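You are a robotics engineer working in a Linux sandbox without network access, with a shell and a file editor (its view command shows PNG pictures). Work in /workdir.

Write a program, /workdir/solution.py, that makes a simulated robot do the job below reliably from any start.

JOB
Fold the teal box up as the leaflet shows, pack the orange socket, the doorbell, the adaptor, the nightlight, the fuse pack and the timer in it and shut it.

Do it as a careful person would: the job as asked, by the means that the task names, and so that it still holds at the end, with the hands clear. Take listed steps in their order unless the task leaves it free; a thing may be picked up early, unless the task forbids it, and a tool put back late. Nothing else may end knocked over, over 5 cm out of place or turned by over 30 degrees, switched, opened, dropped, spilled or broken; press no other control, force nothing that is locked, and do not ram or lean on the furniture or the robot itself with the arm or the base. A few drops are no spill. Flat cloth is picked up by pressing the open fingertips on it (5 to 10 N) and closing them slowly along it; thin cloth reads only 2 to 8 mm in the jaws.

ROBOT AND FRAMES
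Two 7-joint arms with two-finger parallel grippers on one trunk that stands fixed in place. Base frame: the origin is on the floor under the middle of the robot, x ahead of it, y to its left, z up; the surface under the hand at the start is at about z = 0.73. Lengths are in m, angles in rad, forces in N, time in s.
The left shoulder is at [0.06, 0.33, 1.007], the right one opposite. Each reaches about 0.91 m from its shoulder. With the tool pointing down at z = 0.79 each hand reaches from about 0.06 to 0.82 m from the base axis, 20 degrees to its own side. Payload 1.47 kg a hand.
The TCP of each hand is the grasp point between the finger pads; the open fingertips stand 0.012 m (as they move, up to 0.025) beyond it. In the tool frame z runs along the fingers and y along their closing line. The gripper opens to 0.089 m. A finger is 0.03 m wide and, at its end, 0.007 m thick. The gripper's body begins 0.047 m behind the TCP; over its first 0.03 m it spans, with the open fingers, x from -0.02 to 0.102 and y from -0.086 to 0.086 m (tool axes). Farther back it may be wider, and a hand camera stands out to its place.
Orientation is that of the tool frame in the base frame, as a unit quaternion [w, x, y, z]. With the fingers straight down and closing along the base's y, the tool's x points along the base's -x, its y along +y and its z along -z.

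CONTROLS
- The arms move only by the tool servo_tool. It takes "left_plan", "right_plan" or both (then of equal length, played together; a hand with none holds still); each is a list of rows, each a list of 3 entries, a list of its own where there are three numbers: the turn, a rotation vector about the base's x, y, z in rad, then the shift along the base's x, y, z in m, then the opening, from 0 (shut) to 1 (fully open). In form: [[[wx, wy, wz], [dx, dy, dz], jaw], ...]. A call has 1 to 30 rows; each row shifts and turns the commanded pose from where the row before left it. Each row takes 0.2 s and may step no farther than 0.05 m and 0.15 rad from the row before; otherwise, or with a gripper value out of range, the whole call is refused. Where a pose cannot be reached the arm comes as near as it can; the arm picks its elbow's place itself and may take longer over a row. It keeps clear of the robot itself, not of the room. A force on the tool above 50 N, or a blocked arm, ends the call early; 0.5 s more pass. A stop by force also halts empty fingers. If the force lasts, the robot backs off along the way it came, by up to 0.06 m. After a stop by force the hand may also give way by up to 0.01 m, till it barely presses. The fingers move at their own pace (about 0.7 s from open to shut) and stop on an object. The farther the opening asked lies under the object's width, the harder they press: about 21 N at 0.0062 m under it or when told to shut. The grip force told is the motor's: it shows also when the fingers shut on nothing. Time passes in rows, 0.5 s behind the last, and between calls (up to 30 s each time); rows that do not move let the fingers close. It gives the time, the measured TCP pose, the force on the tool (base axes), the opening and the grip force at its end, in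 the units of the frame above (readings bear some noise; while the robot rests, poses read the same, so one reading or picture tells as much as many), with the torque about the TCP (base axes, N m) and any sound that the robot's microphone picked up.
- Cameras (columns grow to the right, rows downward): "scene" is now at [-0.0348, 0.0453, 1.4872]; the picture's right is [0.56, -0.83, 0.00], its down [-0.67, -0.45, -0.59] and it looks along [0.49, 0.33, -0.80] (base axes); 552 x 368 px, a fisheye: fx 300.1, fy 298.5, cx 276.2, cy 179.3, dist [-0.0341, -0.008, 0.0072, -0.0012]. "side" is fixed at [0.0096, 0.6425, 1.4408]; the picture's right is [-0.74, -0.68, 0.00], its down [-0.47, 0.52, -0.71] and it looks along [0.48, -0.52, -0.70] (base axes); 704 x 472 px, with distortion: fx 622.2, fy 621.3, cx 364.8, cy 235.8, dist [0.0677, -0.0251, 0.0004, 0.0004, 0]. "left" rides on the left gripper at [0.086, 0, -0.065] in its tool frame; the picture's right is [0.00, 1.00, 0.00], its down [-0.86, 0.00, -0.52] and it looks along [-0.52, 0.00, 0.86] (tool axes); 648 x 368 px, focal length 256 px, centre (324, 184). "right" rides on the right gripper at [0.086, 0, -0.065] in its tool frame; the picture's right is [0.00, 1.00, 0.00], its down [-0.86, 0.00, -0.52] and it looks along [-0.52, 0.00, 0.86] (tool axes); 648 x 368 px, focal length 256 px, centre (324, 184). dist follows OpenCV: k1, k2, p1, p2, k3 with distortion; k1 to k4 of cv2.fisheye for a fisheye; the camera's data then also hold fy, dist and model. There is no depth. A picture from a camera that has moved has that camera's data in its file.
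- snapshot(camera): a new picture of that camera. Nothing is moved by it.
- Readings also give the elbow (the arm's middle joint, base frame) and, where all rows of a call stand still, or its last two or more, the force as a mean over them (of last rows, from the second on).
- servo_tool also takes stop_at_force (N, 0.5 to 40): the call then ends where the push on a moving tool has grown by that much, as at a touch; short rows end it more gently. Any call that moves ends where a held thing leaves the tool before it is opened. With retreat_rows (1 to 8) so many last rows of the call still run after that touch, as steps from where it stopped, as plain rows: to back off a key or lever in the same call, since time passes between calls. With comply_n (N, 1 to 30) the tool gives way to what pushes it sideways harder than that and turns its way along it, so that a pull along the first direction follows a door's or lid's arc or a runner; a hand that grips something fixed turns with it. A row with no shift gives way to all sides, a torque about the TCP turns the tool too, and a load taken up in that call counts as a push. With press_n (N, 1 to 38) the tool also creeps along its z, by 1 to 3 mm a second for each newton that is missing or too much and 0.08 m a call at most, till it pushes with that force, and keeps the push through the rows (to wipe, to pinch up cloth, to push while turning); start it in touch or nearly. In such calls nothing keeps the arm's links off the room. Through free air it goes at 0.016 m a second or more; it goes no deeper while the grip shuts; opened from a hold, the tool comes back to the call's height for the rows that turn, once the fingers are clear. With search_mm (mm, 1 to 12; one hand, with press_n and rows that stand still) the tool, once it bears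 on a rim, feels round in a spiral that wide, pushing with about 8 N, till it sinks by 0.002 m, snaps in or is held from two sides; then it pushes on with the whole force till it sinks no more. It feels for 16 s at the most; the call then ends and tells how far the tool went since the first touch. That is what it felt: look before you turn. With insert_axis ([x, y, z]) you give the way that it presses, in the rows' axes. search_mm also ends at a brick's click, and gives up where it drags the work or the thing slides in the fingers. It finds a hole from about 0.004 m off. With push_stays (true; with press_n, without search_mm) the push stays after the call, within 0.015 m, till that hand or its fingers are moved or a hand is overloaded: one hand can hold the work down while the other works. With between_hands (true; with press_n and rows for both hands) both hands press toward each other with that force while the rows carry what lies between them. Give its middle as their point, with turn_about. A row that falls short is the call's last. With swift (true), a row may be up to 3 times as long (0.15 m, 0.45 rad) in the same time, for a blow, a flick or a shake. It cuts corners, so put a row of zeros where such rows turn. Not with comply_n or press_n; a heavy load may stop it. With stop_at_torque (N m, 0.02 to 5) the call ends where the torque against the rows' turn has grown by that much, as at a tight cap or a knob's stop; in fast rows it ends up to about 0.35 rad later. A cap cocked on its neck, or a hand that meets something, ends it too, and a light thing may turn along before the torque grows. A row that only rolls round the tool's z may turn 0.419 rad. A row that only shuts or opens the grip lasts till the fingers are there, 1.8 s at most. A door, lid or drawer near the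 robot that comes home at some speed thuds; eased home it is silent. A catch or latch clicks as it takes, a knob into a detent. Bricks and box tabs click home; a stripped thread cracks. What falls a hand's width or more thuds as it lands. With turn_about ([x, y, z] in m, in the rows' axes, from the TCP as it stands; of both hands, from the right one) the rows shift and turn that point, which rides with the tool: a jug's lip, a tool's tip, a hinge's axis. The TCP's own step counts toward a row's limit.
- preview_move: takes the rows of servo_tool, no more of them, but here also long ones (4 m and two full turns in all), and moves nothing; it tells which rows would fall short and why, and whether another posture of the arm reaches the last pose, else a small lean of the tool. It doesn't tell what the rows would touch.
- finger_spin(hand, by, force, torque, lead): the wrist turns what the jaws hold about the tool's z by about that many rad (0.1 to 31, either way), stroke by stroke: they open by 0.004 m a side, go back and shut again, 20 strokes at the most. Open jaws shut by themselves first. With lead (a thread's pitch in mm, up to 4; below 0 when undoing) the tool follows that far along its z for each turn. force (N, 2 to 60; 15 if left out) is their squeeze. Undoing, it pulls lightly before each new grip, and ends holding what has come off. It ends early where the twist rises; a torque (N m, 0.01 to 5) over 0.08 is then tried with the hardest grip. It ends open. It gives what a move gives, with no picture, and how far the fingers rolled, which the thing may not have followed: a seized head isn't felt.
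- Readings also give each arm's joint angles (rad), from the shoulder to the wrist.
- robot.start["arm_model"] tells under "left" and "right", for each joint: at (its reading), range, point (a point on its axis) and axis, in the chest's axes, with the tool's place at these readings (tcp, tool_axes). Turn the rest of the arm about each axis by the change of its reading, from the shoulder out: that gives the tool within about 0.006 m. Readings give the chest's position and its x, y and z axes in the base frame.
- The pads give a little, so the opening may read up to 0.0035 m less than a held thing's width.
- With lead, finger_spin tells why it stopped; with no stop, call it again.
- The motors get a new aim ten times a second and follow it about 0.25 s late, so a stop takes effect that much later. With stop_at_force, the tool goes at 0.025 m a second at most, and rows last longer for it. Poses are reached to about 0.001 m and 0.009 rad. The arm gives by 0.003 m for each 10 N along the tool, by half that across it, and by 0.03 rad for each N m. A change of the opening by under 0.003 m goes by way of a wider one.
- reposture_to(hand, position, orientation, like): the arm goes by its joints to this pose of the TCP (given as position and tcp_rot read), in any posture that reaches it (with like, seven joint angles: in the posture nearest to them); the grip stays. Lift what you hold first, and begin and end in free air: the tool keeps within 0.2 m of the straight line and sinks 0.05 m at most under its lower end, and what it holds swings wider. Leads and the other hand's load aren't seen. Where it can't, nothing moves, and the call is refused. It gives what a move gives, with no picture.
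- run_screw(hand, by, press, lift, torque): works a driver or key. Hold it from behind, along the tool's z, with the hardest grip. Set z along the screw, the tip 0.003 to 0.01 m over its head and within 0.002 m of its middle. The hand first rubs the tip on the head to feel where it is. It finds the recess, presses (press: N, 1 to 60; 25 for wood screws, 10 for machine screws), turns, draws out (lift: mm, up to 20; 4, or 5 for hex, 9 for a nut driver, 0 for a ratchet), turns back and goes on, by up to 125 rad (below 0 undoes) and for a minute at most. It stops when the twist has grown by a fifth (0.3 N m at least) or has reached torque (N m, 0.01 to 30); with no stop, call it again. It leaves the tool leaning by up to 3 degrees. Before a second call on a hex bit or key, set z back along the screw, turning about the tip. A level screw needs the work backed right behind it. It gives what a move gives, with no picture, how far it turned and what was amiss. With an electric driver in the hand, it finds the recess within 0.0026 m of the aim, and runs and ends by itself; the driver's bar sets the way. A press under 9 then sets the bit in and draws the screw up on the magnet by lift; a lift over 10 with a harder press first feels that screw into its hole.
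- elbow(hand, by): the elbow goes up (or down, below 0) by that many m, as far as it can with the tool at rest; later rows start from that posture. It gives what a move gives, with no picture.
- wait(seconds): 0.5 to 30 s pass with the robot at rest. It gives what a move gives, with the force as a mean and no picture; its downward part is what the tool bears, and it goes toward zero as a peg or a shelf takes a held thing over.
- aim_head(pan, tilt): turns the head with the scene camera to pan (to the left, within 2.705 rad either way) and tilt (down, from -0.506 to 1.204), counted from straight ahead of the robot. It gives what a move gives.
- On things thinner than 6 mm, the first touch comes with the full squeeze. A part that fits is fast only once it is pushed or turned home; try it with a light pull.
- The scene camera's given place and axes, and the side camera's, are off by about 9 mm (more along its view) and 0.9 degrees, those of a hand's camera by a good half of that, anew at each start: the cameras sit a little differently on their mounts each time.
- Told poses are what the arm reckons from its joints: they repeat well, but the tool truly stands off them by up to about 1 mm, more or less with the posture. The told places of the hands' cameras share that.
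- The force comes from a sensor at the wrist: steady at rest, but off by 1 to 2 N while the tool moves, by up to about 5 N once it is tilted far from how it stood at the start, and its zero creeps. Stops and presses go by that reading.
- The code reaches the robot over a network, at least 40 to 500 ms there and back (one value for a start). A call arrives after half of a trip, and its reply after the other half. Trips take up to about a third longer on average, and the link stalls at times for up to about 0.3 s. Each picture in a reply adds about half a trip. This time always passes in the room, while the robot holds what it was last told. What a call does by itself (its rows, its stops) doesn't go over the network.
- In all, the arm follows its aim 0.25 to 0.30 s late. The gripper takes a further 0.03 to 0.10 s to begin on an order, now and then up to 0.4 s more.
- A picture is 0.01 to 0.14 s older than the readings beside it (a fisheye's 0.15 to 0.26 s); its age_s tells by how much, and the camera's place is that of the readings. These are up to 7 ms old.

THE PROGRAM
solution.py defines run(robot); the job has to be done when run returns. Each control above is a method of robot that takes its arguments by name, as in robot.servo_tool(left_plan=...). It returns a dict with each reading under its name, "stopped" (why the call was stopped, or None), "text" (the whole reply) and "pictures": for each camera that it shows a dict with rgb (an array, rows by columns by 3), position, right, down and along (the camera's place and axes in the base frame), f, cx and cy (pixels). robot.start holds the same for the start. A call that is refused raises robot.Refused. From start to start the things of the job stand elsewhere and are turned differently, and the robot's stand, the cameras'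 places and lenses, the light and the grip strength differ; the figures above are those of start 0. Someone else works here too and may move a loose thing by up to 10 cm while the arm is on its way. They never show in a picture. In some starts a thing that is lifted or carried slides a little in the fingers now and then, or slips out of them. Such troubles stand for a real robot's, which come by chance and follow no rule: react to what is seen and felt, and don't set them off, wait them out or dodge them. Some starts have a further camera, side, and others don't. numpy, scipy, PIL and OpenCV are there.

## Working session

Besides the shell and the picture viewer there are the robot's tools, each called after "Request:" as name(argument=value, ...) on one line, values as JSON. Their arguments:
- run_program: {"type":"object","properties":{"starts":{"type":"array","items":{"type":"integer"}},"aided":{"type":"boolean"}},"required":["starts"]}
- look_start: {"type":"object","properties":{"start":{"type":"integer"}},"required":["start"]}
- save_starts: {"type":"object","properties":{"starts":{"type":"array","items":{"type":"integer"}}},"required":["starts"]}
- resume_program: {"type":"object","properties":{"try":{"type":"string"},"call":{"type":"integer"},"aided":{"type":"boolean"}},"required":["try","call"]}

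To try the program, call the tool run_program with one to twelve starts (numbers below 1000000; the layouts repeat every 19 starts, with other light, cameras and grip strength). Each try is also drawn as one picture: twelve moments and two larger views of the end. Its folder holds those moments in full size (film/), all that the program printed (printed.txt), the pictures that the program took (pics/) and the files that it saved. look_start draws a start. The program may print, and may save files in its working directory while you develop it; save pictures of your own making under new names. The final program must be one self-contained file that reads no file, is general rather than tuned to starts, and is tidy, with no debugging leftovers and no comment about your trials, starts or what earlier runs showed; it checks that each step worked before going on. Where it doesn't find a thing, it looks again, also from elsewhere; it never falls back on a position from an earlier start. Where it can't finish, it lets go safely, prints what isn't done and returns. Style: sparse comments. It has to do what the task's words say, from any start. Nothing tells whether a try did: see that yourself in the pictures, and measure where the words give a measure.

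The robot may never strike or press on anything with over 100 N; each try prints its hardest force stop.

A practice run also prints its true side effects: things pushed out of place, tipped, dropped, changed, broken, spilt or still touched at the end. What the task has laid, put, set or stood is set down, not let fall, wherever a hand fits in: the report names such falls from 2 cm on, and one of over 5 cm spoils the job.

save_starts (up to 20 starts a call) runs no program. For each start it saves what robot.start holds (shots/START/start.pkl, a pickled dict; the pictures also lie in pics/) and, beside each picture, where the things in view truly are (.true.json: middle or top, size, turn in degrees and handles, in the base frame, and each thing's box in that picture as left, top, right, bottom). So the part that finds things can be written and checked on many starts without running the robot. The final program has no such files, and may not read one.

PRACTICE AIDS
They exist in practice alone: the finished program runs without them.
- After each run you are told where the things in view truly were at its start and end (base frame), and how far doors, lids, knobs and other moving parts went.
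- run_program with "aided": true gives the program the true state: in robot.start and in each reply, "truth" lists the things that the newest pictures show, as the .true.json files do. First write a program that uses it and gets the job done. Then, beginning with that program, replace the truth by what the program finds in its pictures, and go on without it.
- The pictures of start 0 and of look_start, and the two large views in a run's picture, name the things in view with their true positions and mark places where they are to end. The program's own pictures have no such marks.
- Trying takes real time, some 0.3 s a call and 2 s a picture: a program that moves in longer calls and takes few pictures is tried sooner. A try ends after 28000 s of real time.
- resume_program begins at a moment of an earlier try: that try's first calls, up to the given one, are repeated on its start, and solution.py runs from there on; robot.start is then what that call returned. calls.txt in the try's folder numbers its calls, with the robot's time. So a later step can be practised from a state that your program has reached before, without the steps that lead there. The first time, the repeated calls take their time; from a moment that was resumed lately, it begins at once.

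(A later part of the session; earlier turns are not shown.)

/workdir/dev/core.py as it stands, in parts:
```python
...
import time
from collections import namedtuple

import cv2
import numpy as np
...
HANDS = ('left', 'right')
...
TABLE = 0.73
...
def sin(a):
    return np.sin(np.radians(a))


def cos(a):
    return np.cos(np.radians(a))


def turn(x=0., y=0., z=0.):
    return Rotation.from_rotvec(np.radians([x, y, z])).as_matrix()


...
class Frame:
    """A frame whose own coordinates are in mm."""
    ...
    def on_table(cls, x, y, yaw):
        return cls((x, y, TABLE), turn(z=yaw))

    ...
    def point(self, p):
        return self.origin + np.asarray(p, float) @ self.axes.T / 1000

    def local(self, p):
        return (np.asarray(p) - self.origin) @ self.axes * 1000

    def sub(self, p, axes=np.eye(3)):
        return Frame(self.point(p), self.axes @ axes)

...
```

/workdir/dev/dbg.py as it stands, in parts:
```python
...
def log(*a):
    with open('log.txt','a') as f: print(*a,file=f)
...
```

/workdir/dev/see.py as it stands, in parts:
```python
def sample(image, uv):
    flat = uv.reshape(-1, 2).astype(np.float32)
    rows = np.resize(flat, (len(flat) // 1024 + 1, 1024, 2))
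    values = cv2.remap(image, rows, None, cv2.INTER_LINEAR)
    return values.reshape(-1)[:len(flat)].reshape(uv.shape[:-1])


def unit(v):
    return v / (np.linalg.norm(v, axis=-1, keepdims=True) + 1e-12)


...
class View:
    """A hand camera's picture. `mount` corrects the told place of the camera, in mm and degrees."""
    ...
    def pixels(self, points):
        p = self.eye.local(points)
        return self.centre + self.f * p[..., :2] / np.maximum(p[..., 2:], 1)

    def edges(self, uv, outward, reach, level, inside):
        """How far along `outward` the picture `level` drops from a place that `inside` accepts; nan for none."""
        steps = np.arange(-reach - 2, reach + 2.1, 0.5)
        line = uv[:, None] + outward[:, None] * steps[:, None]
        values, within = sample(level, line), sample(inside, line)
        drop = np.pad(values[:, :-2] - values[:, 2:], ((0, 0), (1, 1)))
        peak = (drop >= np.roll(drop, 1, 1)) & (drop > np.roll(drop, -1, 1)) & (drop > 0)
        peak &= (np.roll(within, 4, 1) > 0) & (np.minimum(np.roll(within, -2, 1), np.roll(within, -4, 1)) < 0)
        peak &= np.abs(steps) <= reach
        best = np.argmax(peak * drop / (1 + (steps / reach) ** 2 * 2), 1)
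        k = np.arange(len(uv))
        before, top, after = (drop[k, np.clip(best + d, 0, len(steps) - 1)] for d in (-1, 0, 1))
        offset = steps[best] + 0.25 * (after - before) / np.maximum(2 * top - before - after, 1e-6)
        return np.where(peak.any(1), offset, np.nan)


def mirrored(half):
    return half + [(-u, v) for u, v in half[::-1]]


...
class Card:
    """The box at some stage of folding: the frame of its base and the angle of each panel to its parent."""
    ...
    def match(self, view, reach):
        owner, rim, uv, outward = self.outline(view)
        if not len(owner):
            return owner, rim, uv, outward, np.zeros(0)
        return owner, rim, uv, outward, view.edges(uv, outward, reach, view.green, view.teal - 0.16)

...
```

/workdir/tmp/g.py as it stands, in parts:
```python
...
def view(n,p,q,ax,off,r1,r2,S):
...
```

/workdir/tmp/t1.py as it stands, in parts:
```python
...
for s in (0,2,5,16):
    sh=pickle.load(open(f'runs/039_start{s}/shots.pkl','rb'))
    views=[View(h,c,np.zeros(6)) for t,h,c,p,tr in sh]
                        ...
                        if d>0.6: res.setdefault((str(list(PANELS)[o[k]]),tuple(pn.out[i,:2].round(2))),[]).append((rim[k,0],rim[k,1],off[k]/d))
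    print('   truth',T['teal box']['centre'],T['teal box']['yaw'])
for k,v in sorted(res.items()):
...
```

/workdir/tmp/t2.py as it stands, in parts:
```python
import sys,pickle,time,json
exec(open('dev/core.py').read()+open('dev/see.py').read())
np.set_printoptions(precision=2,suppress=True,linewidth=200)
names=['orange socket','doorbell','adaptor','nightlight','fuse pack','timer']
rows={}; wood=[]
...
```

View /workdir/tmp/a.png

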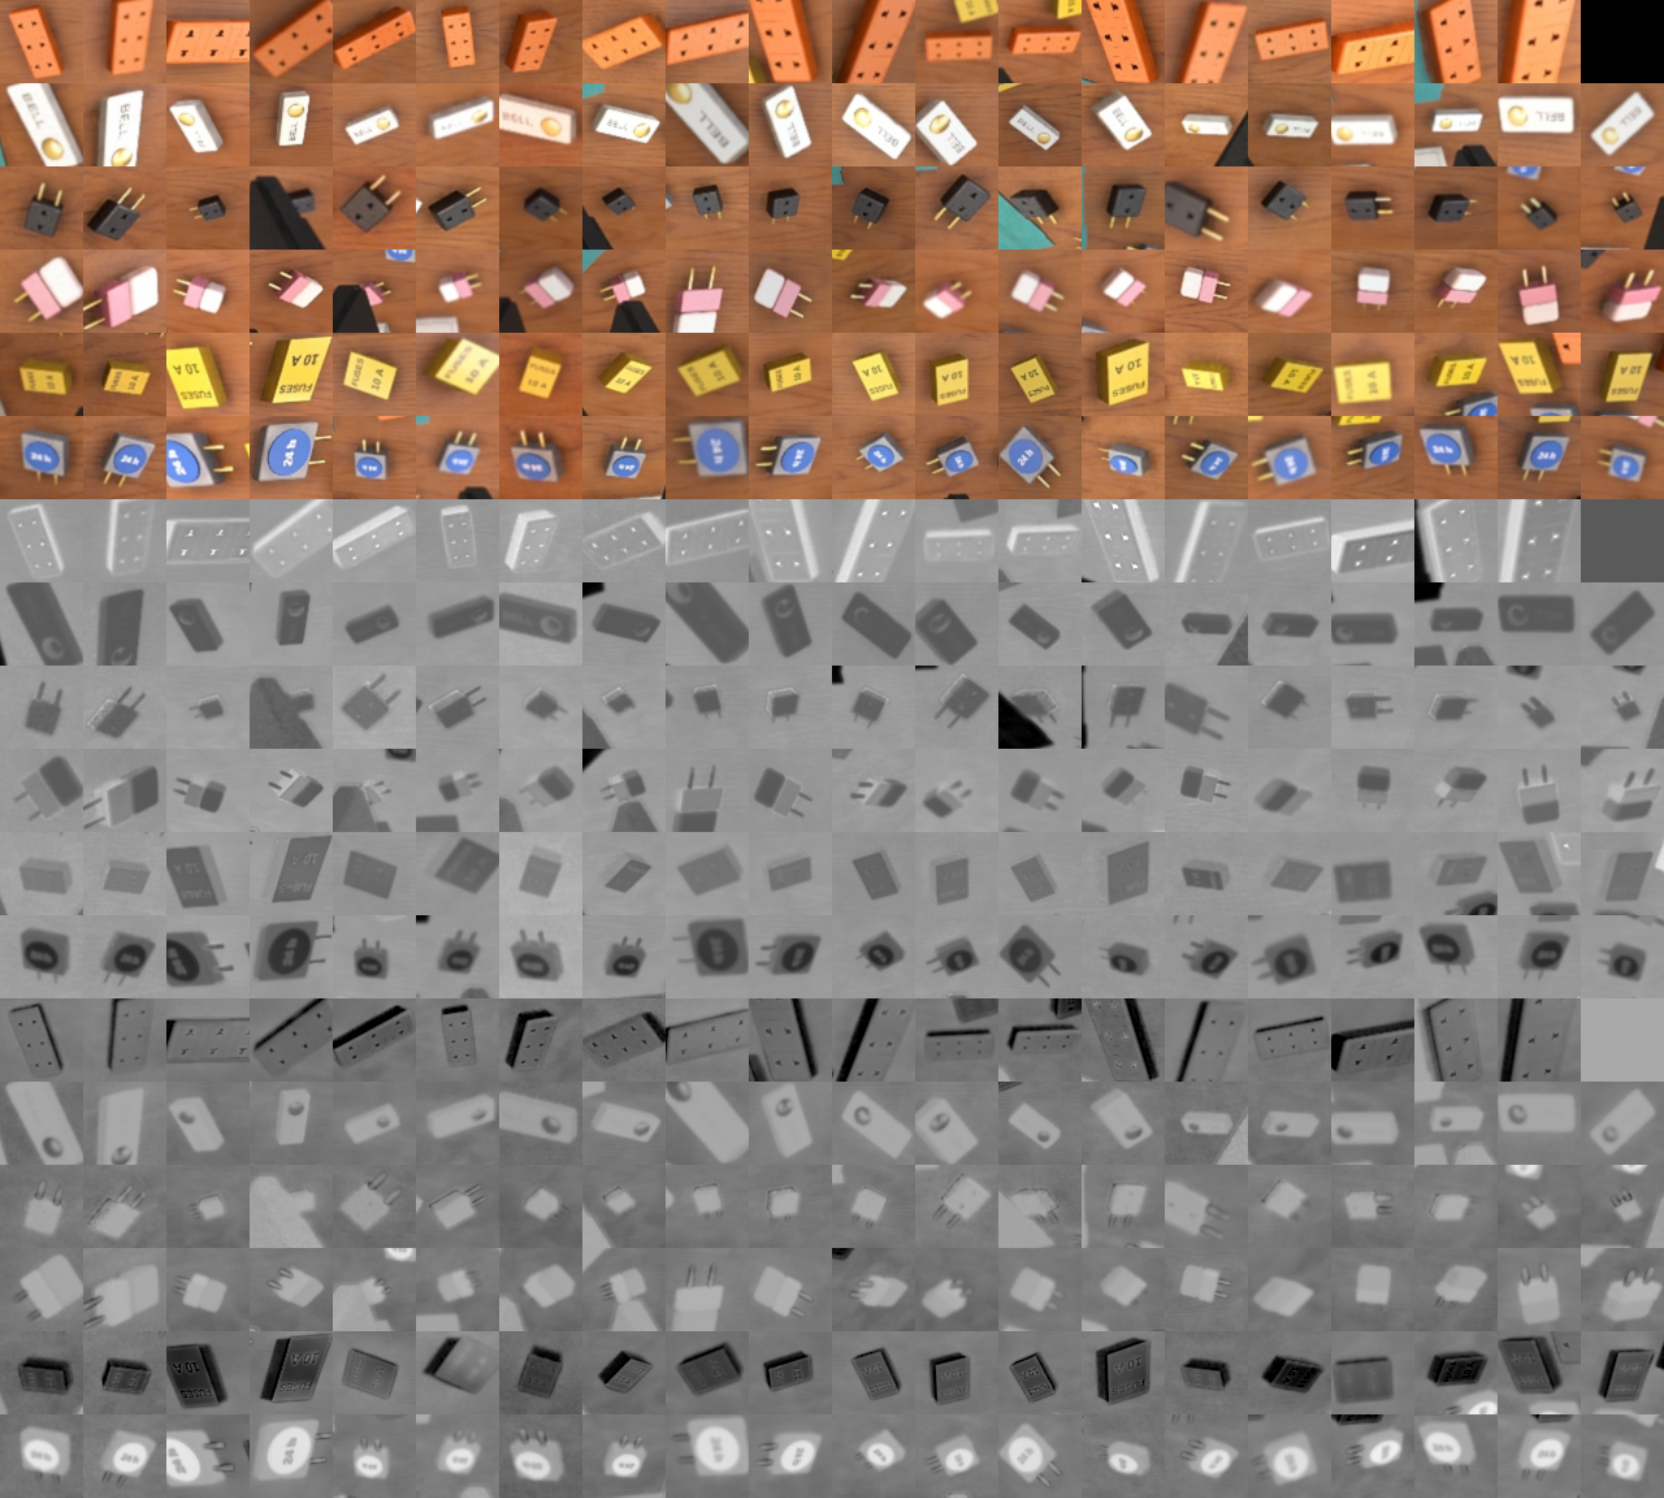

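```bash
cd /workdir && sed -i 's/view.teal - 0.16/view.teal - 0.12/g' dev/see.py && python3 - <<'E'
s=open('dev/see.py').read()
s=s.replace('''    def edges(self, uv''','''    @cached_property
    def colours(self):
        """A map for each colour, above 0 where it shows, judged against the table top in the same picture."""
        r, g, b = cv2.split(self.rgb)
        warm = (r + g - 2 * b) / (r + g + b + 90)
        woody = (warm > 0.2) & (r > 1.25 * g) & (r < 2 * g)
        r0, g0, b0 = np.median(self.rgb[woody], 0) if woody.sum() > 2000 else (165., 102., 66.)
        warm = warm * (r0 + g0 + b0 + 90) / (r0 + g0 - 2 * b0)
        red, light = np.log((r + 8) / (g + 8)) - np.log(r0 / g0), np.log((g + 8) / g0)
        cold = np.minimum(0.58 - warm, 4 * (0.1 - self.teal))
        blue = np.minimum(b - r - 25, b - 1.2 * g) / 100
        maps = dict(cold=cold, blue=blue,
                    orange=np.minimum((r - g) / (r0 - g0), (r - b) / (r0 - b0)) - 1.26,
                    yellow=np.minimum(warm - 0.95, -3 * (red + 0.16) + np.maximum(warm - 1.3, 0)),
                    pink=np.minimum(cold, 2 * (red + 0.3)) - (light < -0.3),
                    white=np.minimum.reduce([cold, light - 0.4, -2 * (red + 0.28), -blue]),
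                    grey=np.minimum.reduce([cold, light + 0.35, -2 * (red + 0.2), -blue]),
                    black=np.minimum.reduce([cold, -0.05 - light, -blue]),
                    gold=np.minimum.reduce([-3 * (red + 0.13), warm - 0.3, light + 0.1]))
        maps['wood'] = -np.maximum.reduce([0.58 - warm, maps['orange'], maps['yellow']])
        return {name: level.astype(np.float32) for name, level in maps.items()}

    def vote(self, colour, points):
        """1 where the colour shows, -1 where it doesn't, 0 beyond the picture."""
        return np.clip(8 * sample(self.colours[colour], self.pixels(points)), -1, 1)

    def edges(self, uv''')
open('dev/see.py','w').write(s)
s=open('dev/core.py').read()
s=s.replace("from collections import namedtuple\n","from collections import namedtuple\nfrom functools import cached_property\n")
open('dev/core.py','w').write(s)
E
cat > dev/things.py <<'E'


class Thing:
    """A block that lies flat. Its frame is under the middle of its body, with x along it, toward any pins."""

    def __init__(self, size, tint, patches, pins=0):
        self.length, self.width, self.height = size
        self.tint, self.pins = tint, pins
        x, y = np.meshgrid(np.linspace(-1, 1, 9) * (self.length / 2 - 3.5), np.linspace(-1, 1, 7) * (self.width / 2 - 3.5))
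        top = np.stack([x.ravel(), y.ravel(), np.full(x.size, self.height)], 1)
        shades = np.array([patches(*p[:2]) for p in top])
        self.patches = {colour: top[shades == colour] for colour in set(shades) if colour}
        self.mark = patches(self.length / 4, 0) or tint
        half = np.array([self.length, self.width, 0]) / 2
        rim = [(*(out * half + t * side), *out) for out, side in (np.eye(3)[[0, 1]], np.eye(3)[[1, 0]])
               for out in (out, -out) for t in np.linspace(-1, 1, 12) * (side @ half - 5)]
        self.rim, self.out = np.array(rim)[:, :3], np.array(rim)[:, 3:]

    def contour(self, eye, beyond=0.):
        """The rim as seen from these places in the thing's frame: the foot of near sides, the top of far ones."""
        near = np.sum((eye[..., None, :] - self.rim) * self.out, -1) > 0
        return self.rim + beyond * self.out + np.where(near, 1.5, self.height - 1)[..., None] * (0, 0, 1)

    def merit(self, view, origins, axes):
        """How well the colours bear out the thing at each of these places; 1 at best."""
        def placed(points):
            return origins[:, None] + points @ axes.T / 1000
        top = np.concatenate([view.vote(colour, placed(points)) for colour, points in self.patches.items()], 1)
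        around = view.vote(self.tint, placed(self.contour((view.eye.origin - origins) @ axes * 1000, 5)))
        return 0.6 * top.mean(1) - 0.4 * around.mean(1)

    def pin_merit(self, view, frame):
        pins = np.array([[(self.length / 2 + x, y + dy, 10) for dy in (-2, -1, 0, 1, 2)]
                         for x in (6, 9, 12, 15) for y in (-9.5, 9.5)])
        between = np.array([(self.length / 2 + x, 0, 10) for x in (6, 9, 12, 15)])
        gold = view.vote('gold', frame.point(pins)).max(1).mean()
        return (gold - view.vote('gold', frame.point(between)).mean()) / 2

    def fitted(self, view, frame):
        """The frame that fits the outline, and the share of the outline that is seen."""
        def errors(x):
            moved = frame.sub((*x[:2], 0), turn(z=x[2]))
            return np.append(np.sum((view.pixels(moved.point(rim[seen])) - uv[seen]) * outward[seen], 1) - offset[seen], x / 20)

        level = np.clip(view.colours[self.tint], -0.35, 0.35)
        for millimetres in (6, 3, 2):
            rim = self.contour(frame.local(view.eye.origin))
            uv, ahead, outer = (view.pixels(frame.point(rim + d)) for d in (0, np.cross(self.out, (0, 0, 1)), self.out))
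            outward = unit((ahead - uv)[:, ::-1] * (1, -1))
            scale = np.sum((outer - uv) * outward, 1)
            outward *= np.sign(scale)[:, None]
            reach = max(2, round(millimetres * np.median(abs(scale))))
            offset = view.edges(uv, outward, reach, level, level)
            seen = np.isfinite(offset)
            x = least_squares(errors, np.zeros(3), loss='cauchy', f_scale=reach / 4, max_nfev=10).x
            frame = frame.sub((*x[:2], 0), turn(z=x[2]))
        return frame, seen.mean()

    def near(self, view, point, span=16):
        """The best place for the thing around this point, and its merit."""
        shifts = np.mgrid[-span:span:9j, -span:span:9j, 0:1].reshape(3, -1).T
        origins = point + shifts / 1000
        tries = [(self.merit(view, origins, turn(z=yaw)), yaw) for yaw in range(0, 360, 10)]
        merits, yaw = max(tries, key=lambda found: found[0].max())
        if merits.max() < 0.2:
            return merits.max() - 1, None
        frame, seen = self.fitted(view, Frame(origins[merits.argmax()], turn(z=yaw)))

        def worth(f):
            return self.merit(view, f.origin[None], f.axes)[0] + (0.3 * self.pin_merit(view, f) if self.pins else 0)
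        if self.pins:
            frame, seen = self.fitted(view, max((frame.sub((0, 0, 0), turn(z=a)) for a in (0, 90, 180, 270)), key=worth))
        return (self.merit(view, frame.origin[None], frame.axes)[0] + seen) / 2, frame

    def find(self, view, allowed, floor=TABLE):
        """The likeliest place of the thing in this view among the points that `allowed` accepts, and its merit."""
        grid = np.mgrid[0.1:0.9:0.004, -0.6:0.7:0.004, 0:1].transpose(1, 2, 3, 0)[:, :, 0] + (0, 0, floor)
        marked = np.maximum(view.vote(self.mark, grid + (0, 0, self.height / 1000)), 0)
        peaks = (cv2.blur(marked, (6, 6)) - cv2.blur(marked, (30, 30))) * allowed(grid)
        found = [(-1, None)]
        for _ in range(5):
            i, j = np.unravel_index(peaks.argmax(), peaks.shape)
            if peaks[i, j] < 0.25:
                break
            blob = np.zeros(peaks.shape, bool)
            blob[max(i - 12, 0):i + 13, max(j - 12, 0):j + 13] = True
            found.append(self.near(view, grid[blob & (peaks > 0.6 * peaks[i, j])].mean(0)))
            peaks[blob] = 0
        return max(found, key=lambda pair: pair[0])


THINGS = {
    'nightlight': Thing((42, 36, 20), 'cold', lambda x, y: 'pink' if x > 3 else 'white' if x < -3 else '', 18),
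    'orange socket': Thing((90, 37, 21), 'orange', lambda x, y: 'orange'),
    'doorbell': Thing((68, 30, 18), 'cold', lambda x, y: 'white' if x > -5 or abs(y) > 10 else ''),
    'fuse pack': Thing((50, 34, 20), 'yellow', lambda x, y: 'yellow'),
    'adaptor': Thing((36, 34, 20), 'cold', lambda x, y: 'black', 18),
    'timer': Thing((44, 44, 18), 'cold', lambda x, y: 'blue' if 8 < np.hypot(x, y) < 16 else 'grey' if np.hypot(x, y) > 22 else '', 18)}
E
cat > tmp/t3.py <<'E'
import sys,pickle,time,json
exec(open('dev/core.py').read()+open('dev/see.py').read()+open('dev/things.py').read())
np.set_printoptions(precision=1,suppress=True,linewidth=200)
def truth(t,th):
    f=Frame.on_table(*t['centre'][:2],t['yaw']-90*(t['size'][1]>t['size'][0])); return f.sub((-th.pins/2,0,0))
for s in (0,2,5,16):
    sh=pickle.load(open(f'runs/039_start{s}/shots.pkl','rb'))
    views=[View(h,c,np.zeros(6)) for t,h,c,p,tr in sh]
    T={t['name']:t for x in sh for t in x[4]}
    b=T['teal box']; m={h:np.zeros(6) for h in HANDS}
    Card(Frame.on_table(*b['centre'][:2],b['yaw']-180)).fitted(views,mounts=m,reaches=(14,8,4,2))
    for n,th in THINGS.items():
        out=f'{s} {n:14}'; t0=time.time()
        for k in (0,1,2,6):
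            v=views[k]; mer,f=th.find(v,lambda p:(p[...,0]>.18)&(p[...,0]<.8)&(p[...,1]<.55))
            g=truth(T[n],th)
            if f is None: out+=' | none'+' '*22; continue
            per=360 if th.pins else 180
            out+=f' | {mer:.2f} {g.local(f.origin)[:2]} {(f.yaw-g.yaw+per/2)%per-per/2:.0f}'.ljust(29)
        print(out,f'{time.time()-t0:.1f}')
E
python3 tmp/t3.py
```

```text
0 nightlight     | 0.90 [0.6 1.3] -0          | none                       | 0.85 [ 0.1 -0.1] -1        | 0.90 [0.2 0.9] 0           0.3
0 orange socket  | none                       | none                       | 0.85 [0.5 0.6] -1          | none                       0.1
0 doorbell       | 1.00 [ 0.3 -0.1] 0         | 0.53 [ 157.5 -231.4] 55    | 1.00 [-0.4  0.1] 0         | 0.92 [-0.3 -0.7] -0        0.9
0 fuse pack      | 1.00 [ 1.  -1.2] -0        | 0.92 [ 1.3 -1. ] -1        | none                       | 0.84 [0.8 1. ] -1          0.1
0 adaptor        | 0.80 [-1.2  0.5] -15       | 0.53 [-259.3  266.2] 59    | 0.52 [271.   54.4] -104    | 0.56 [17.8 34.2] -18       1.2
0 timer          | 1.00 [0.8 0.6] 0           | 1.00 [0.7 0.3] 1           | 0.95 [ 0.2 -0.4] 0         | 1.00 [ 0.6 -0.2] 0         0.2
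2 nightlight     | none                       | 0.97 [ 0.2 -1.9] 0         | none                       | 0.66 [ 2.1 -0.4] 1         0.2
2 orange socket  | 0.98 [-1.8 -0.9] 1         | 0.82 [-1.2 -0.2] 1         | 0.98 [0.6 0.5] 1           | 0.82 [ 0.3 -1. ] 0         0.4
2 doorbell       | 1.00 [ 1.9 -0.8] 0         | 0.99 [ 0.7 -0.4] -0        | 0.63 [1.  0.9] -0          | 0.96 [2.1 0.6] 0           0.9
2 fuse pack      | 0.34 [-0.1  6.3] -2        | 0.83 [ 1.5 -0.3] 3         | 1.00 [-1.7  1.7] -0        | 0.20 [-23.8 -16.3] -50     0.3
2 adaptor        | 0.73 [-3.3 -1.4] 3         | 0.50 [0.4 8. ] 87          | 0.33 [-136.8 -372.8] 69    | 0.77 [-0.2  3.1] 0         1.1
2 timer          | 0.51 [-0.1 -1.2] 0         | 0.13 [ -66.4 -439.1] 60    | none                       | 0.93 [ 0.9 -1.4] -0        0.2
5 nightlight     | 0.96 [0.4 1. ] -0          | 0.96 [-0.2  0.4] 0         | 1.00 [1.3 0.8] 1           | 1.00 [1.1 0.5] 0           0.4
5 orange socket  | 1.00 [ 0.4 -0.1] -0        | 0.82 [ 0.6 -0.3] -1        | none                       | none                       0.2
5 doorbell       | 1.00 [ 0.2 -1.1] -0        | 1.00 [-0.1 -0.2] -0        | 1.00 [ 0.6 -0.8] 0         | 0.94 [ 0.1 -1. ] -1        0.9
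5 fuse pack      | 1.00 [-1.3  0.8] 0         | 0.99 [-2.  -1.5] 0         | 1.00 [2.4 1.4] -1          | 0.58 [-8.9  6.4] -90       0.3
5 adaptor        | 0.69 [-2.  1.] 1           | 0.61 [-1.7 -1.8] -1        | 0.33 [-320.7   95.3] 78    | 0.61 [-48.7  10.9] 137     1.1
5 timer          | 0.98 [0.8 1.3] -1          | 0.75 [0.4 2.4] -0          | none                       | 0.96 [0.3 0.9] -0          0.3
16 nightlight     | 0.49 [ 0.3 -0.2] -1        | none                       | 0.78 [ 1.  -2.2] -1        | 0.24 [ 3.5 -9. ] -86       0.4
16 orange socket  | 0.89 [ 0.6 -0.7] 0         | none                       | 0.98 [ 2.7 -1.3] -2        | 0.81 [ 1.2 -0. ] 0         0.2
16 doorbell       | 1.00 [ 0.6 -1.3] 1         | 1.00 [ 0.5 -0.5] 1         | 0.96 [ 0.7 -1.8] 1         | 1.00 [-0.5 -2.3] 0         0.7
16 fuse pack      | 1.00 [0.1 0.4] 1           | 0.63 [ 7.5 -7.7] -89       | 1.00 [-1.4 -1.8] 0         | 0.92 [-3.1 -1.4] 1         0.2
16 adaptor        | 0.66 [-1.8  3.5] -1        | 0.80 [ 3.1 -1.1] -14       | 0.33 [-666.7  285.5] 175   | 0.66 [3.8 3.2] -1          1.3
16 timer          | 0.83 [-0.9  0.4] 1         | 0.86 [-1.9 -1.3] 6         | 0.97 [ 3.2 -0.3] 1         | 0.90 [-0.5 -1.7] 0         0.2
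```

```bash
cd /workdir && cat > tmp/t4.py <<'E'
import sys,pickle,time,json
exec(open('dev/core.py').read()+open('dev/see.py').read()+open('dev/things.py').read())
rows=[]
for n,cols in (('adaptor',('cold','black','gold')),('fuse pack',('yellow',)),('orange socket',('orange',)),('timer',('cold',)),('nightlight',('cold',))):
    R=[[] for _ in range(len(cols)+1)]
    for s in (0,2,5,16):
        sh=pickle.load(open(f'runs/039_start{s}/shots.pkl','rb'))
        T={t['name']:t for x in sh for t in x[4]}
        for k in (0,1,2,6):
            v=View(sh[k][1],sh[k][2],np.zeros(6)); uv=v.pixels(np.array(T[n]['centre'])).round().astype(int)
            if not(0<uv[0]<648 and 0<uv[1]<368): continue
            cut=lambda im:cv2.resize(cv2.getRectSubPix(im.astype('f'),(70,70),tuple(map(float,uv))),None,fx=1.8,fy=1.8)
            R[0].append(cut(v.rgb)); print(n,s,k,v.rgb[uv[1],uv[0]].round(),np.median(v.rgb[v.colours['wood']>0],0).round())
            for i,c in enumerate(cols):
                m=cut(v.colours[c]); R[i+1].append(np.dstack([128+m*300,128+m*300-60*(m>0),128+m*300-60*(m>0)]))
    for r in R: rows.append(np.hstack((r+[r[0]*0]*14)[:14]))
cv2.imwrite('tmp/a.png',np.vstack(rows)[...,::-1].clip(0,255).astype('u1'))
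E
python3 tmp/t4.py | grep -E 'adaptor|socket'
```

```text
adaptor 0 0 [75. 70. 68.] [150.  92.  57.]
adaptor 0 2 [91. 82. 77.] [166. 108.  75.]
adaptor 0 6 [32. 30. 29.] [151.  94.  58.]
adaptor 2 0 [87. 80. 80.] [159. 100.  65.]
adaptor 2 1 [44. 41. 42.] [176. 111.  73.]
adaptor 2 6 [36. 26. 24.] [157.  98.  64.]
adaptor 5 0 [74. 73. 73.] [161. 105.  69.]
adaptor 5 1 [91. 87. 88.] [163. 103.  65.]
adaptor 5 6 [93. 91. 91.] [166. 109.  72.]
adaptor 16 0 [107. 106. 105.] [173. 113.  72.]
adaptor 16 1 [89. 84. 82.] [166. 104.  67.]
adaptor 16 6 [77. 75. 74.] [165. 108.  69.]
orange socket 0 2 [219. 124.  68.] [166. 108.  75.]
orange socket 0 6 [237. 161. 134.] [151.  94.  58.]
orange socket 2 0 [251. 152.  97.] [159. 100.  65.]
orange socket 2 1 [202. 111.  58.] [176. 111.  73.]
orange socket 2 2 [254. 156.  89.] [178. 117.  83.]
orange socket 2 6 [248. 139.  89.] [157.  98.  64.]
orange socket 5 0 [248. 151.  94.] [161. 105.  69.]
orange socket 5 1 [250. 146.  85.] [163. 103.  65.]
orange socket 5 6 [45. 44. 45.] [166. 109.  72.]
orange socket 16 0 [255. 171. 111.] [173. 113.  72.]
orange socket 16 2 [234. 142.  80.] [156. 105.  74.]
orange socket 16 6 [247. 156. 105.] [165. 108.  69.]
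```

View /workdir/tmp/a.png

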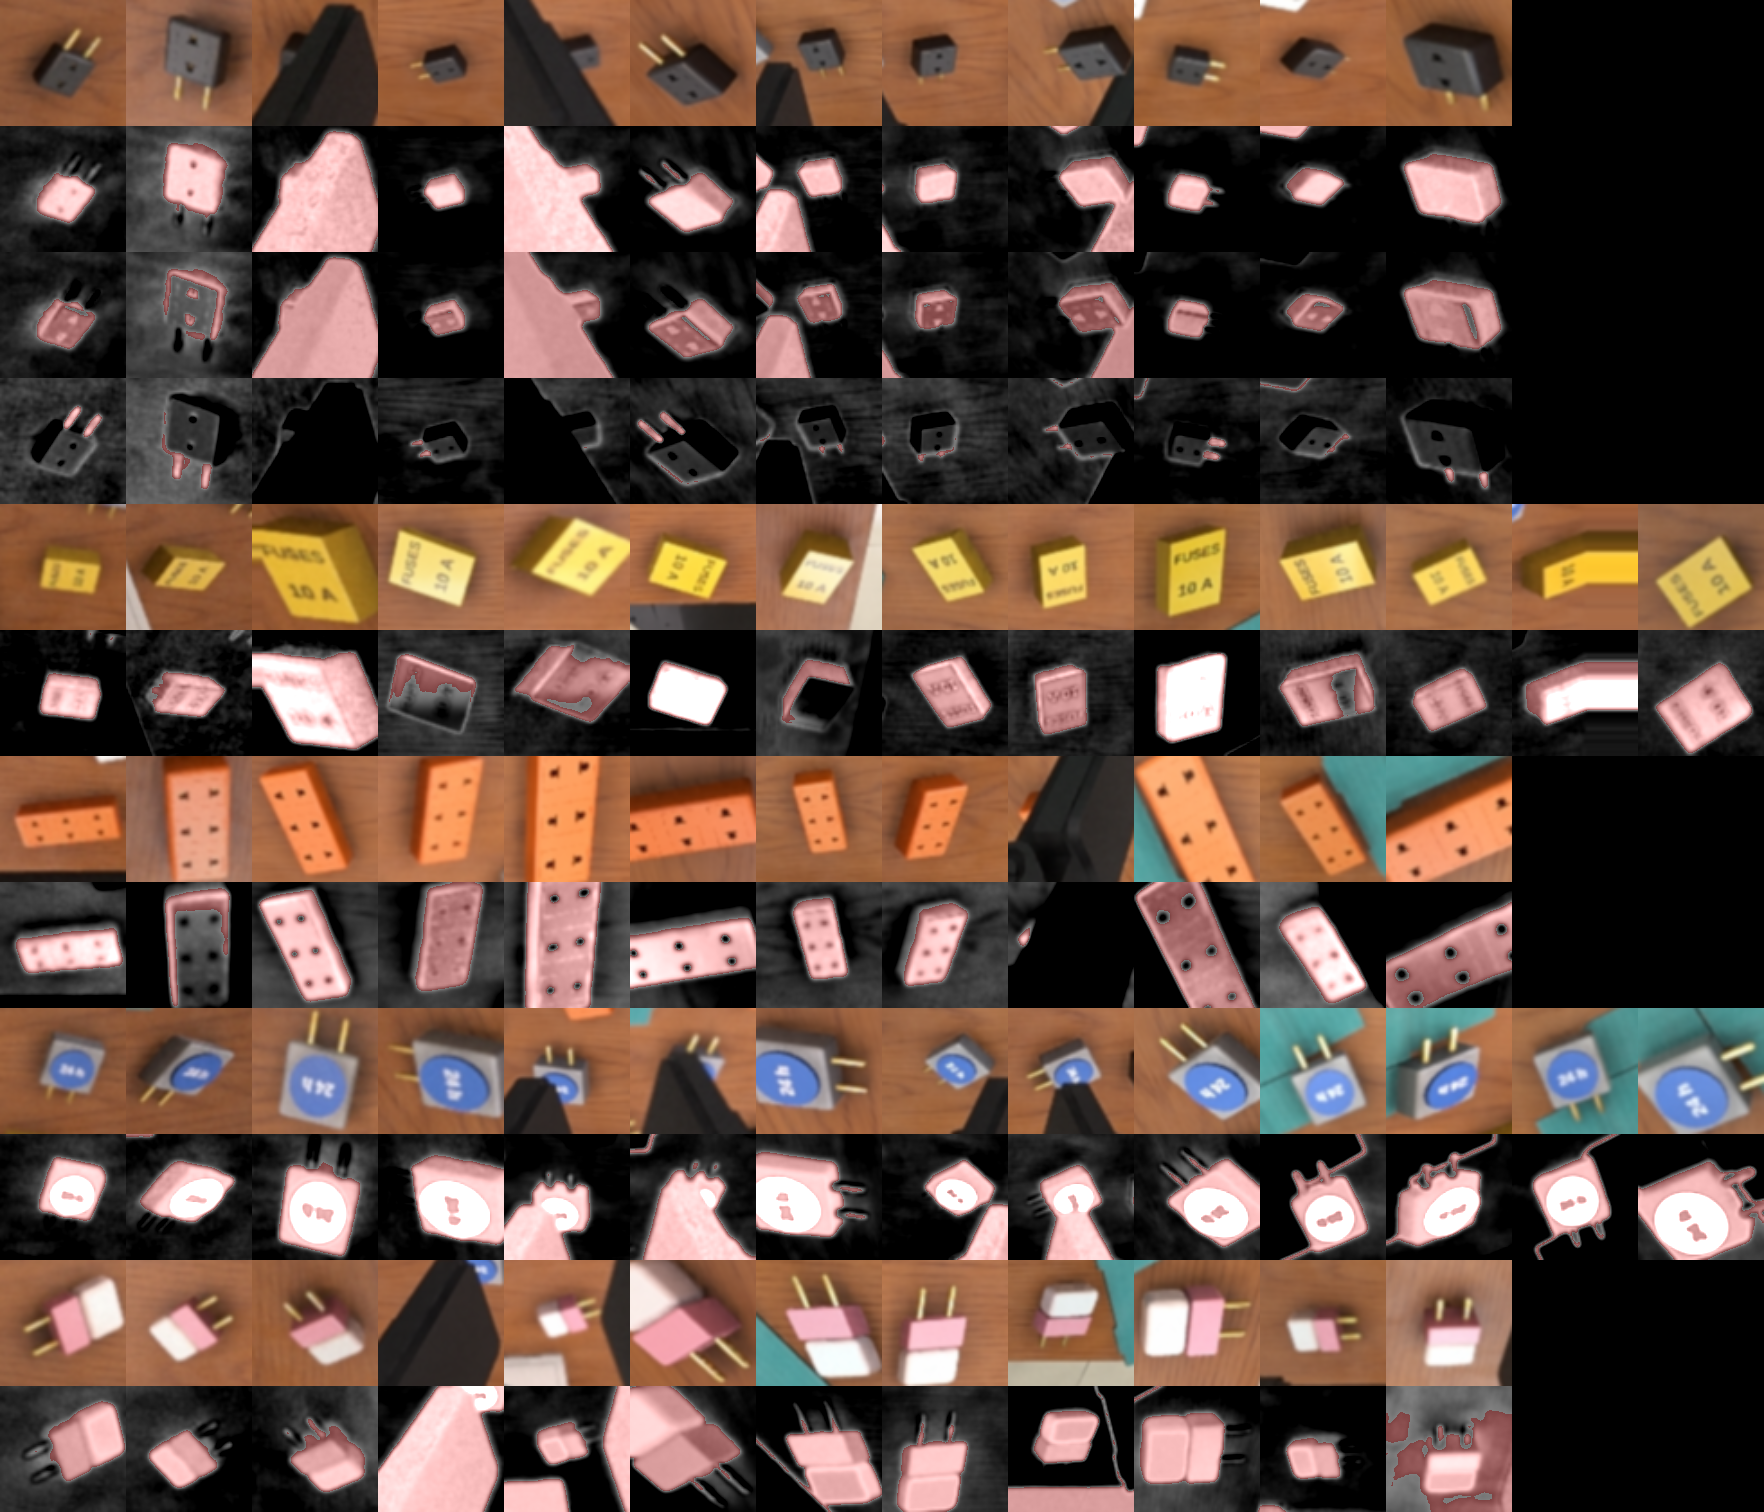

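```bash
cd /workdir && python3 - <<'E'
import re
s=open('dev/see.py').read()
i=s.index('    @cached_property'); j=s.index('    def vote')
s=s[:i]+'''    @cached_property
    def colours(self):
        """A map for each colour, above 0 where it shows, judged against the table top nearby."""
        r, g, b = cv2.split(self.rgb)
        hue = (g - b) / np.maximum(r - b, 1)
        woody = (r - b > 35) & (hue > 0.15) & (hue < 0.52)
        usual = np.median(self.rgb[woody], 0) if woody.sum() > 2000 else (165., 102., 66.)
        wood = np.where(woody[..., None], self.rgb, usual)[4::8, 4::8].astype(np.uint8)
        r0, g0, b0 = cv2.split(cv2.resize(cv2.medianBlur(wood, 25).astype(np.float32), r.shape[::-1]))
        warm = (r + g - 2 * b) / (r + g + b + 90) * (r0 + g0 + b0 + 90) / (r0 + g0 - 2 * b0)
        red = (r - g) / (r + g + 16)
        cold = np.minimum(0.5 - warm, 4 * (0.08 - self.teal))
        blue = np.minimum(b - r - 25, b - 1.2 * g) / 100
        dull = np.minimum.reduce([cold, 4 * (0.08 - red), -blue])
        maps = dict(cold=cold, blue=blue,
                    orange=np.minimum(np.minimum((r - g) / (r0 - g0), (r - b) / (r0 - b0)) - 1.22, r / r0 - 0.9),
                    yellow=np.minimum.reduce([3 * (hue - 0.57), (r - b - 42) / 50, red * 10 + 0.4]),
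                    pink=np.minimum.reduce([cold, 5 * (red - 0.055), r / r0 - 0.8]),
                    white=np.minimum.reduce([dull, 5 * (0.055 - red), g / g0 - 1.45]),
                    grey=np.minimum(dull, r / r0 - 0.55),
                    black=np.minimum.reduce([cold, 0.78 - r / r0, -blue]),
                    gold=np.minimum.reduce([3 * (hue - 0.52), (r - b - 25) / 50, r / r0 - 0.9]))
        maps['wood'] = np.minimum.reduce([warm - 0.4, 3 * (0.56 - hue), (r - b - 25) / 50, -maps['orange']])
        return {name: level.astype(np.float32) for name, level in maps.items()}

'''+s[j:]
i=s.index('    def edges'); j=s.index('def mirrored')
s=s[:i]+'''    def edges(self, uv, outward, reach, of_card):
        """How far along `outward` the card ends, or else the colour changes; nan where it doesn't."""
        steps = np.arange(-reach - 2, reach + 2.1, 0.5)
        line = uv[:, None] + outward[:, None] * steps[:, None]
        if of_card:
            green, teal = sample(self.green, line), sample(self.teal, line) > 0.12
            drop = np.roll(green, 1, 1) - np.roll(green, -1, 1)
            peak = np.roll(teal, 4, 1) & ~(np.roll(teal, -2, 1) & np.roll(teal, -4, 1)) & (drop > 0)
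        else:
            rgb = np.stack([sample(channel, line) for channel in cv2.split(self.rgb)], -1)
            drop = np.linalg.norm(np.roll(rgb, 1, 1) - np.roll(rgb, -1, 1), axis=2)
            peak = drop > 8
        peak &= (drop >= np.roll(drop, 1, 1)) & (drop > np.roll(drop, -1, 1)) & (np.abs(steps) <= reach)
        best = np.argmax(peak * drop / (1 + (steps / reach) ** 2 * 2), 1)
        k = np.arange(len(uv))
        before, top, after = (drop[k, np.clip(best + d, 0, len(steps) - 1)] for d in (-1, 0, 1))
        offset = steps[best] + 0.25 * (after - before) / np.maximum(2 * top - before - after, 1e-6)
        return np.where(peak.any(1), offset, np.nan)


'''+s[j:]
s=s.replace("view.edges(uv, outward, reach, view.green, view.teal - 0.12)","view.edges(uv, outward, reach, True)")
open('dev/see.py','w').write(s)
E
cat > dev/things.py <<'E'


class Thing:
    """A block that lies flat. Its frame is under the middle of its body, with x along it, toward any pins."""

    def __init__(self, size, fillet, tint, patches, pins=0):
        self.length, self.width, self.height = size
        self.fillet, self.tint, self.pins = fillet, tint, pins
        half = np.array([self.length, self.width, 0]) / 2
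        top = np.mgrid[-1:1:9j, -1:1:7j, 0:1].reshape(3, -1).T * (half - 3.5) + (0, 0, self.height)
        shades = np.array([patches(*p[:2]) for p in top])
        self.patches = {colour: top[shades == colour] for colour in sorted(set(shades)) if colour}
        self.mark = patches(self.length / 4, 0)
        rim = [(*(out * half + t * side), *out) for way, side in (np.eye(3)[[0, 1]], np.eye(3)[[1, 0]])
               for out in (way, -way) for t in np.linspace(-1, 1, 12) * (side @ half - 5)]
        self.rim, self.out = np.array(rim)[:, :3], np.array(rim)[:, 3:]

    def contour(self, eye, beyond=0.):
        """The outline as seen from these places in the thing's frame: the foot of near sides, the top of far ones."""
        look = eye[..., None, :] - self.rim - (0, 0, self.height / 2)
        slope = np.arctan2(np.sum(look * self.out, -1), look[..., 2])[..., None]
        z = np.where(slope > 0, self.fillet, self.height - self.fillet) - self.fillet * np.sin(slope)
        return self.rim + (beyond + self.fillet * (np.cos(slope) - 1)) * self.out + z * (0, 0, 1)

    def merit(self, view, origins, axes):
        """How well the colours bear out the thing at each of these places; 1 at best."""
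        def placed(points):
            return origins[:, None] + points @ axes.T / 1000
        top = np.concatenate([view.vote(colour, placed(points)) for colour, points in self.patches.items()], 1)
        around = view.vote(self.tint, placed(self.contour((view.eye.origin - origins) @ axes * 1000, 4)))
        return 0.6 * top.mean(1) - 0.4 * around.mean(1)

    def worth(self, view, frame):
        return self.merit(view, frame.origin[None], frame.axes)[0]

    def pin_merit(self, view, frame):
        pins = np.array([[(self.length / 2 + x, y + dy, 10) for dy in (-2, -1, 0, 1, 2)]
                         for x in (6, 9, 12, 15) for y in (-9.5, 9.5)])
        between = np.array([(self.length / 2 + x, 0, 10) for x in (6, 9, 12, 15)])
        return (view.vote('gold', frame.point(pins)).max(1).mean() - view.vote('gold', frame.point(between)).mean()) / 2

    def fitted(self, view, frame):
        """The frame that fits the edges, and the share of them that is seen."""
        def errors(x):
            moved = frame.sub((*x[:2], 0), turn(z=x[2]))
            return np.append((np.sum((view.pixels(moved.point(rim)) - uv) * outward, 1) - offset)[seen], x / 20)

        for millimetres in (4, 2.5, 1.5):
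            rim = self.contour(frame.local(view.eye.origin))
            near = rim[:, 2] < self.height / 2
            brow = self.rim - 0.3 * self.fillet * self.out + (0, 0, self.height - 0.3 * self.fillet)
            rim, out = np.vstack([rim, brow[near]]), np.vstack([self.out, self.out[near]])
            uv, ahead, outer = (view.pixels(frame.point(rim + d)) for d in (0, np.cross(out, (0, 0, 1)), out))
            outward = unit((ahead - uv)[:, ::-1] * (1, -1))
            reach = max(1.5, round(2 * millimetres * np.median(abs(np.sum((outer - uv) * outward, 1)))) / 2)
            offset = view.edges(uv, outward, reach, False)
            seen = np.isfinite(offset)
            x = least_squares(errors, np.zeros(3), loss='cauchy', f_scale=reach / 3, max_nfev=10).x
            frame = frame.sub((*x[:2], 0), turn(z=x[2]))
        return frame, seen.mean()

    def near(self, view, point):
        """The best place for the thing around this point, and its merit."""
        frame = Frame(point, np.eye(3))
        for span, yaws in ((16, range(0, 360, 12)), (4, range(-12, 13, 3))):
            origins = frame.origin + np.mgrid[-span:span:9j, -span:span:9j, 0:1].reshape(3, -1).T / 1000
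            merits = np.array([self.merit(view, origins, turn(z=frame.yaw + yaw)) for yaw in yaws])
            if merits.max() < 0.2:
                return 0., None
            turned, shifted = np.nonzero(merits > merits.max() - (0.02 if span < 16 else 1e-9))
            frame = Frame(origins[shifted].mean(0), turn(z=frame.yaw + np.mean(np.array(yaws)[turned[:1 if span == 16 else None]])))
        frame, seen = self.fitted(view, frame)
        if self.pins:
            turned = [frame.sub((0, 0, 0), turn(z=angle)) for angle in (0, 90, 180, 270)]
            frame, seen = self.fitted(view, max(turned, key=lambda f: self.worth(view, f) + self.pin_merit(view, f)))
        return 0.7 * self.worth(view, frame) + 0.3 * seen, frame

    def find(self, view, allowed, floor=TABLE):
        """The likeliest place of the thing in this view among the points that `allowed` accepts, and its merit."""
        grid = np.mgrid[0.1:0.9:0.004, -0.6:0.7:0.004, 0:1].transpose(1, 2, 3, 0)[:, :, 0] + (0, 0, floor)
        marked = np.maximum(view.vote(self.mark, grid + (0, 0, self.height / 1000)), 0)
        peaks = (cv2.blur(marked, (6, 6)) - cv2.blur(marked, (30, 30))) * allowed(grid)
        found = [(0., None)]
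        while len(found) < 9 and peaks.max() > 0.25 and found[-1][0] < 0.93:
            i, j = np.unravel_index(peaks.argmax(), peaks.shape)
            blob = np.zeros(peaks.shape, bool)
            blob[max(i - 12, 0):i + 13, max(j - 12, 0):j + 13] = True
            found.append(self.near(view, grid[blob & (peaks > 0.6 * peaks[i, j])].mean(0)))
            peaks[blob] = 0
        return max(found, key=lambda pair: pair[0])


def dial(x, y):
    return 'blue' if 8 < np.hypot(x, y) < 16 else 'grey' if np.hypot(x, y) > 22 else ''


THINGS = {
    'nightlight': Thing((42, 36, 20), 2.5, 'cold', lambda x, y: 'pink' if x > 3 else 'white' if x < -3 else '', 18),
    'orange socket': Thing((90, 37, 21), 3, 'orange', lambda x, y: 'orange'),
    'doorbell': Thing((68, 30, 18), 3, 'cold', lambda x, y: 'white' if x > -5 or abs(y) > 10 else ''),
    'fuse pack': Thing((50, 34, 20), 0, 'yellow', lambda x, y: 'yellow'),
    'adaptor': Thing((36, 34, 20), 3, 'cold', lambda x, y: 'black', 18),
    'timer': Thing((44, 44, 18), 3, 'cold', dial, 18)}
E
python3 tmp/t3.py
```

```text
0 nightlight     | none                       | none                       | none                       | none                       0.2
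0 orange socket  | none                       | none                       | none                       | none                       0.1
0 doorbell       | none                       | none                       | none                       | none                       1.0
0 fuse pack      | none                       | none                       | none                       | none                       0.2
0 adaptor        | none                       | none                       | none                       | none                       1.4
0 timer          | none                       | none                       | none                       | none                       0.2
2 nightlight     | none                       | none                       | none                       | none                       0.2
2 orange socket  | none                       | none                       | none                       | none                       0.4
2 doorbell       | none                       | none                       | none                       | none                       1.7
2 fuse pack      | none                       | none                       | none                       | none                       0.3
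2 adaptor        | none                       | none                       | none                       | none                       1.6
2 timer          | none                       | none                       | none                       | none                       0.2
5 nightlight     | none                       | none                       | none                       | none                       0.3
5 orange socket  | none                       | none                       | none                       | none                       0.2
5 doorbell       | none                       | none                       | none                       | none                       1.2
5 fuse pack      | none                       | none                       | none                       | none                       0.3
5 adaptor        | none                       | none                       | none                       | none                       1.3
5 timer          | none                       | none                       | none                       | none                       0.2
16 nightlight     | none                       | none                       | none                       | none                       0.2
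16 orange socket  | none                       | none                       | none                       | none                       0.3
16 doorbell       | none                       | none                       | none                       | none                       0.9
16 fuse pack      | none                       | none                       | none                       | none                       0.4
16 adaptor        | none                       | none                       | none                       | none                       1.3
16 timer          | none                       | none                       | none                       | none                       0.2<string>:501: RuntimeWarning: Mean of empty slice.
numpy/_core/_methods.py:136: RuntimeWarning: invalid value encountered in divide
  ret = um.true_divide(
numpy/_core/fromnumeric.py:3860: RuntimeWarning: Mean of empty slice.
  return _methods._mean(a, axis=axis, dtype=dtype,
numpy/_core/_methods.py:144: RuntimeWarning: invalid value encountered in scalar divide
  ret = ret.dtype.type(ret / rcount)
```

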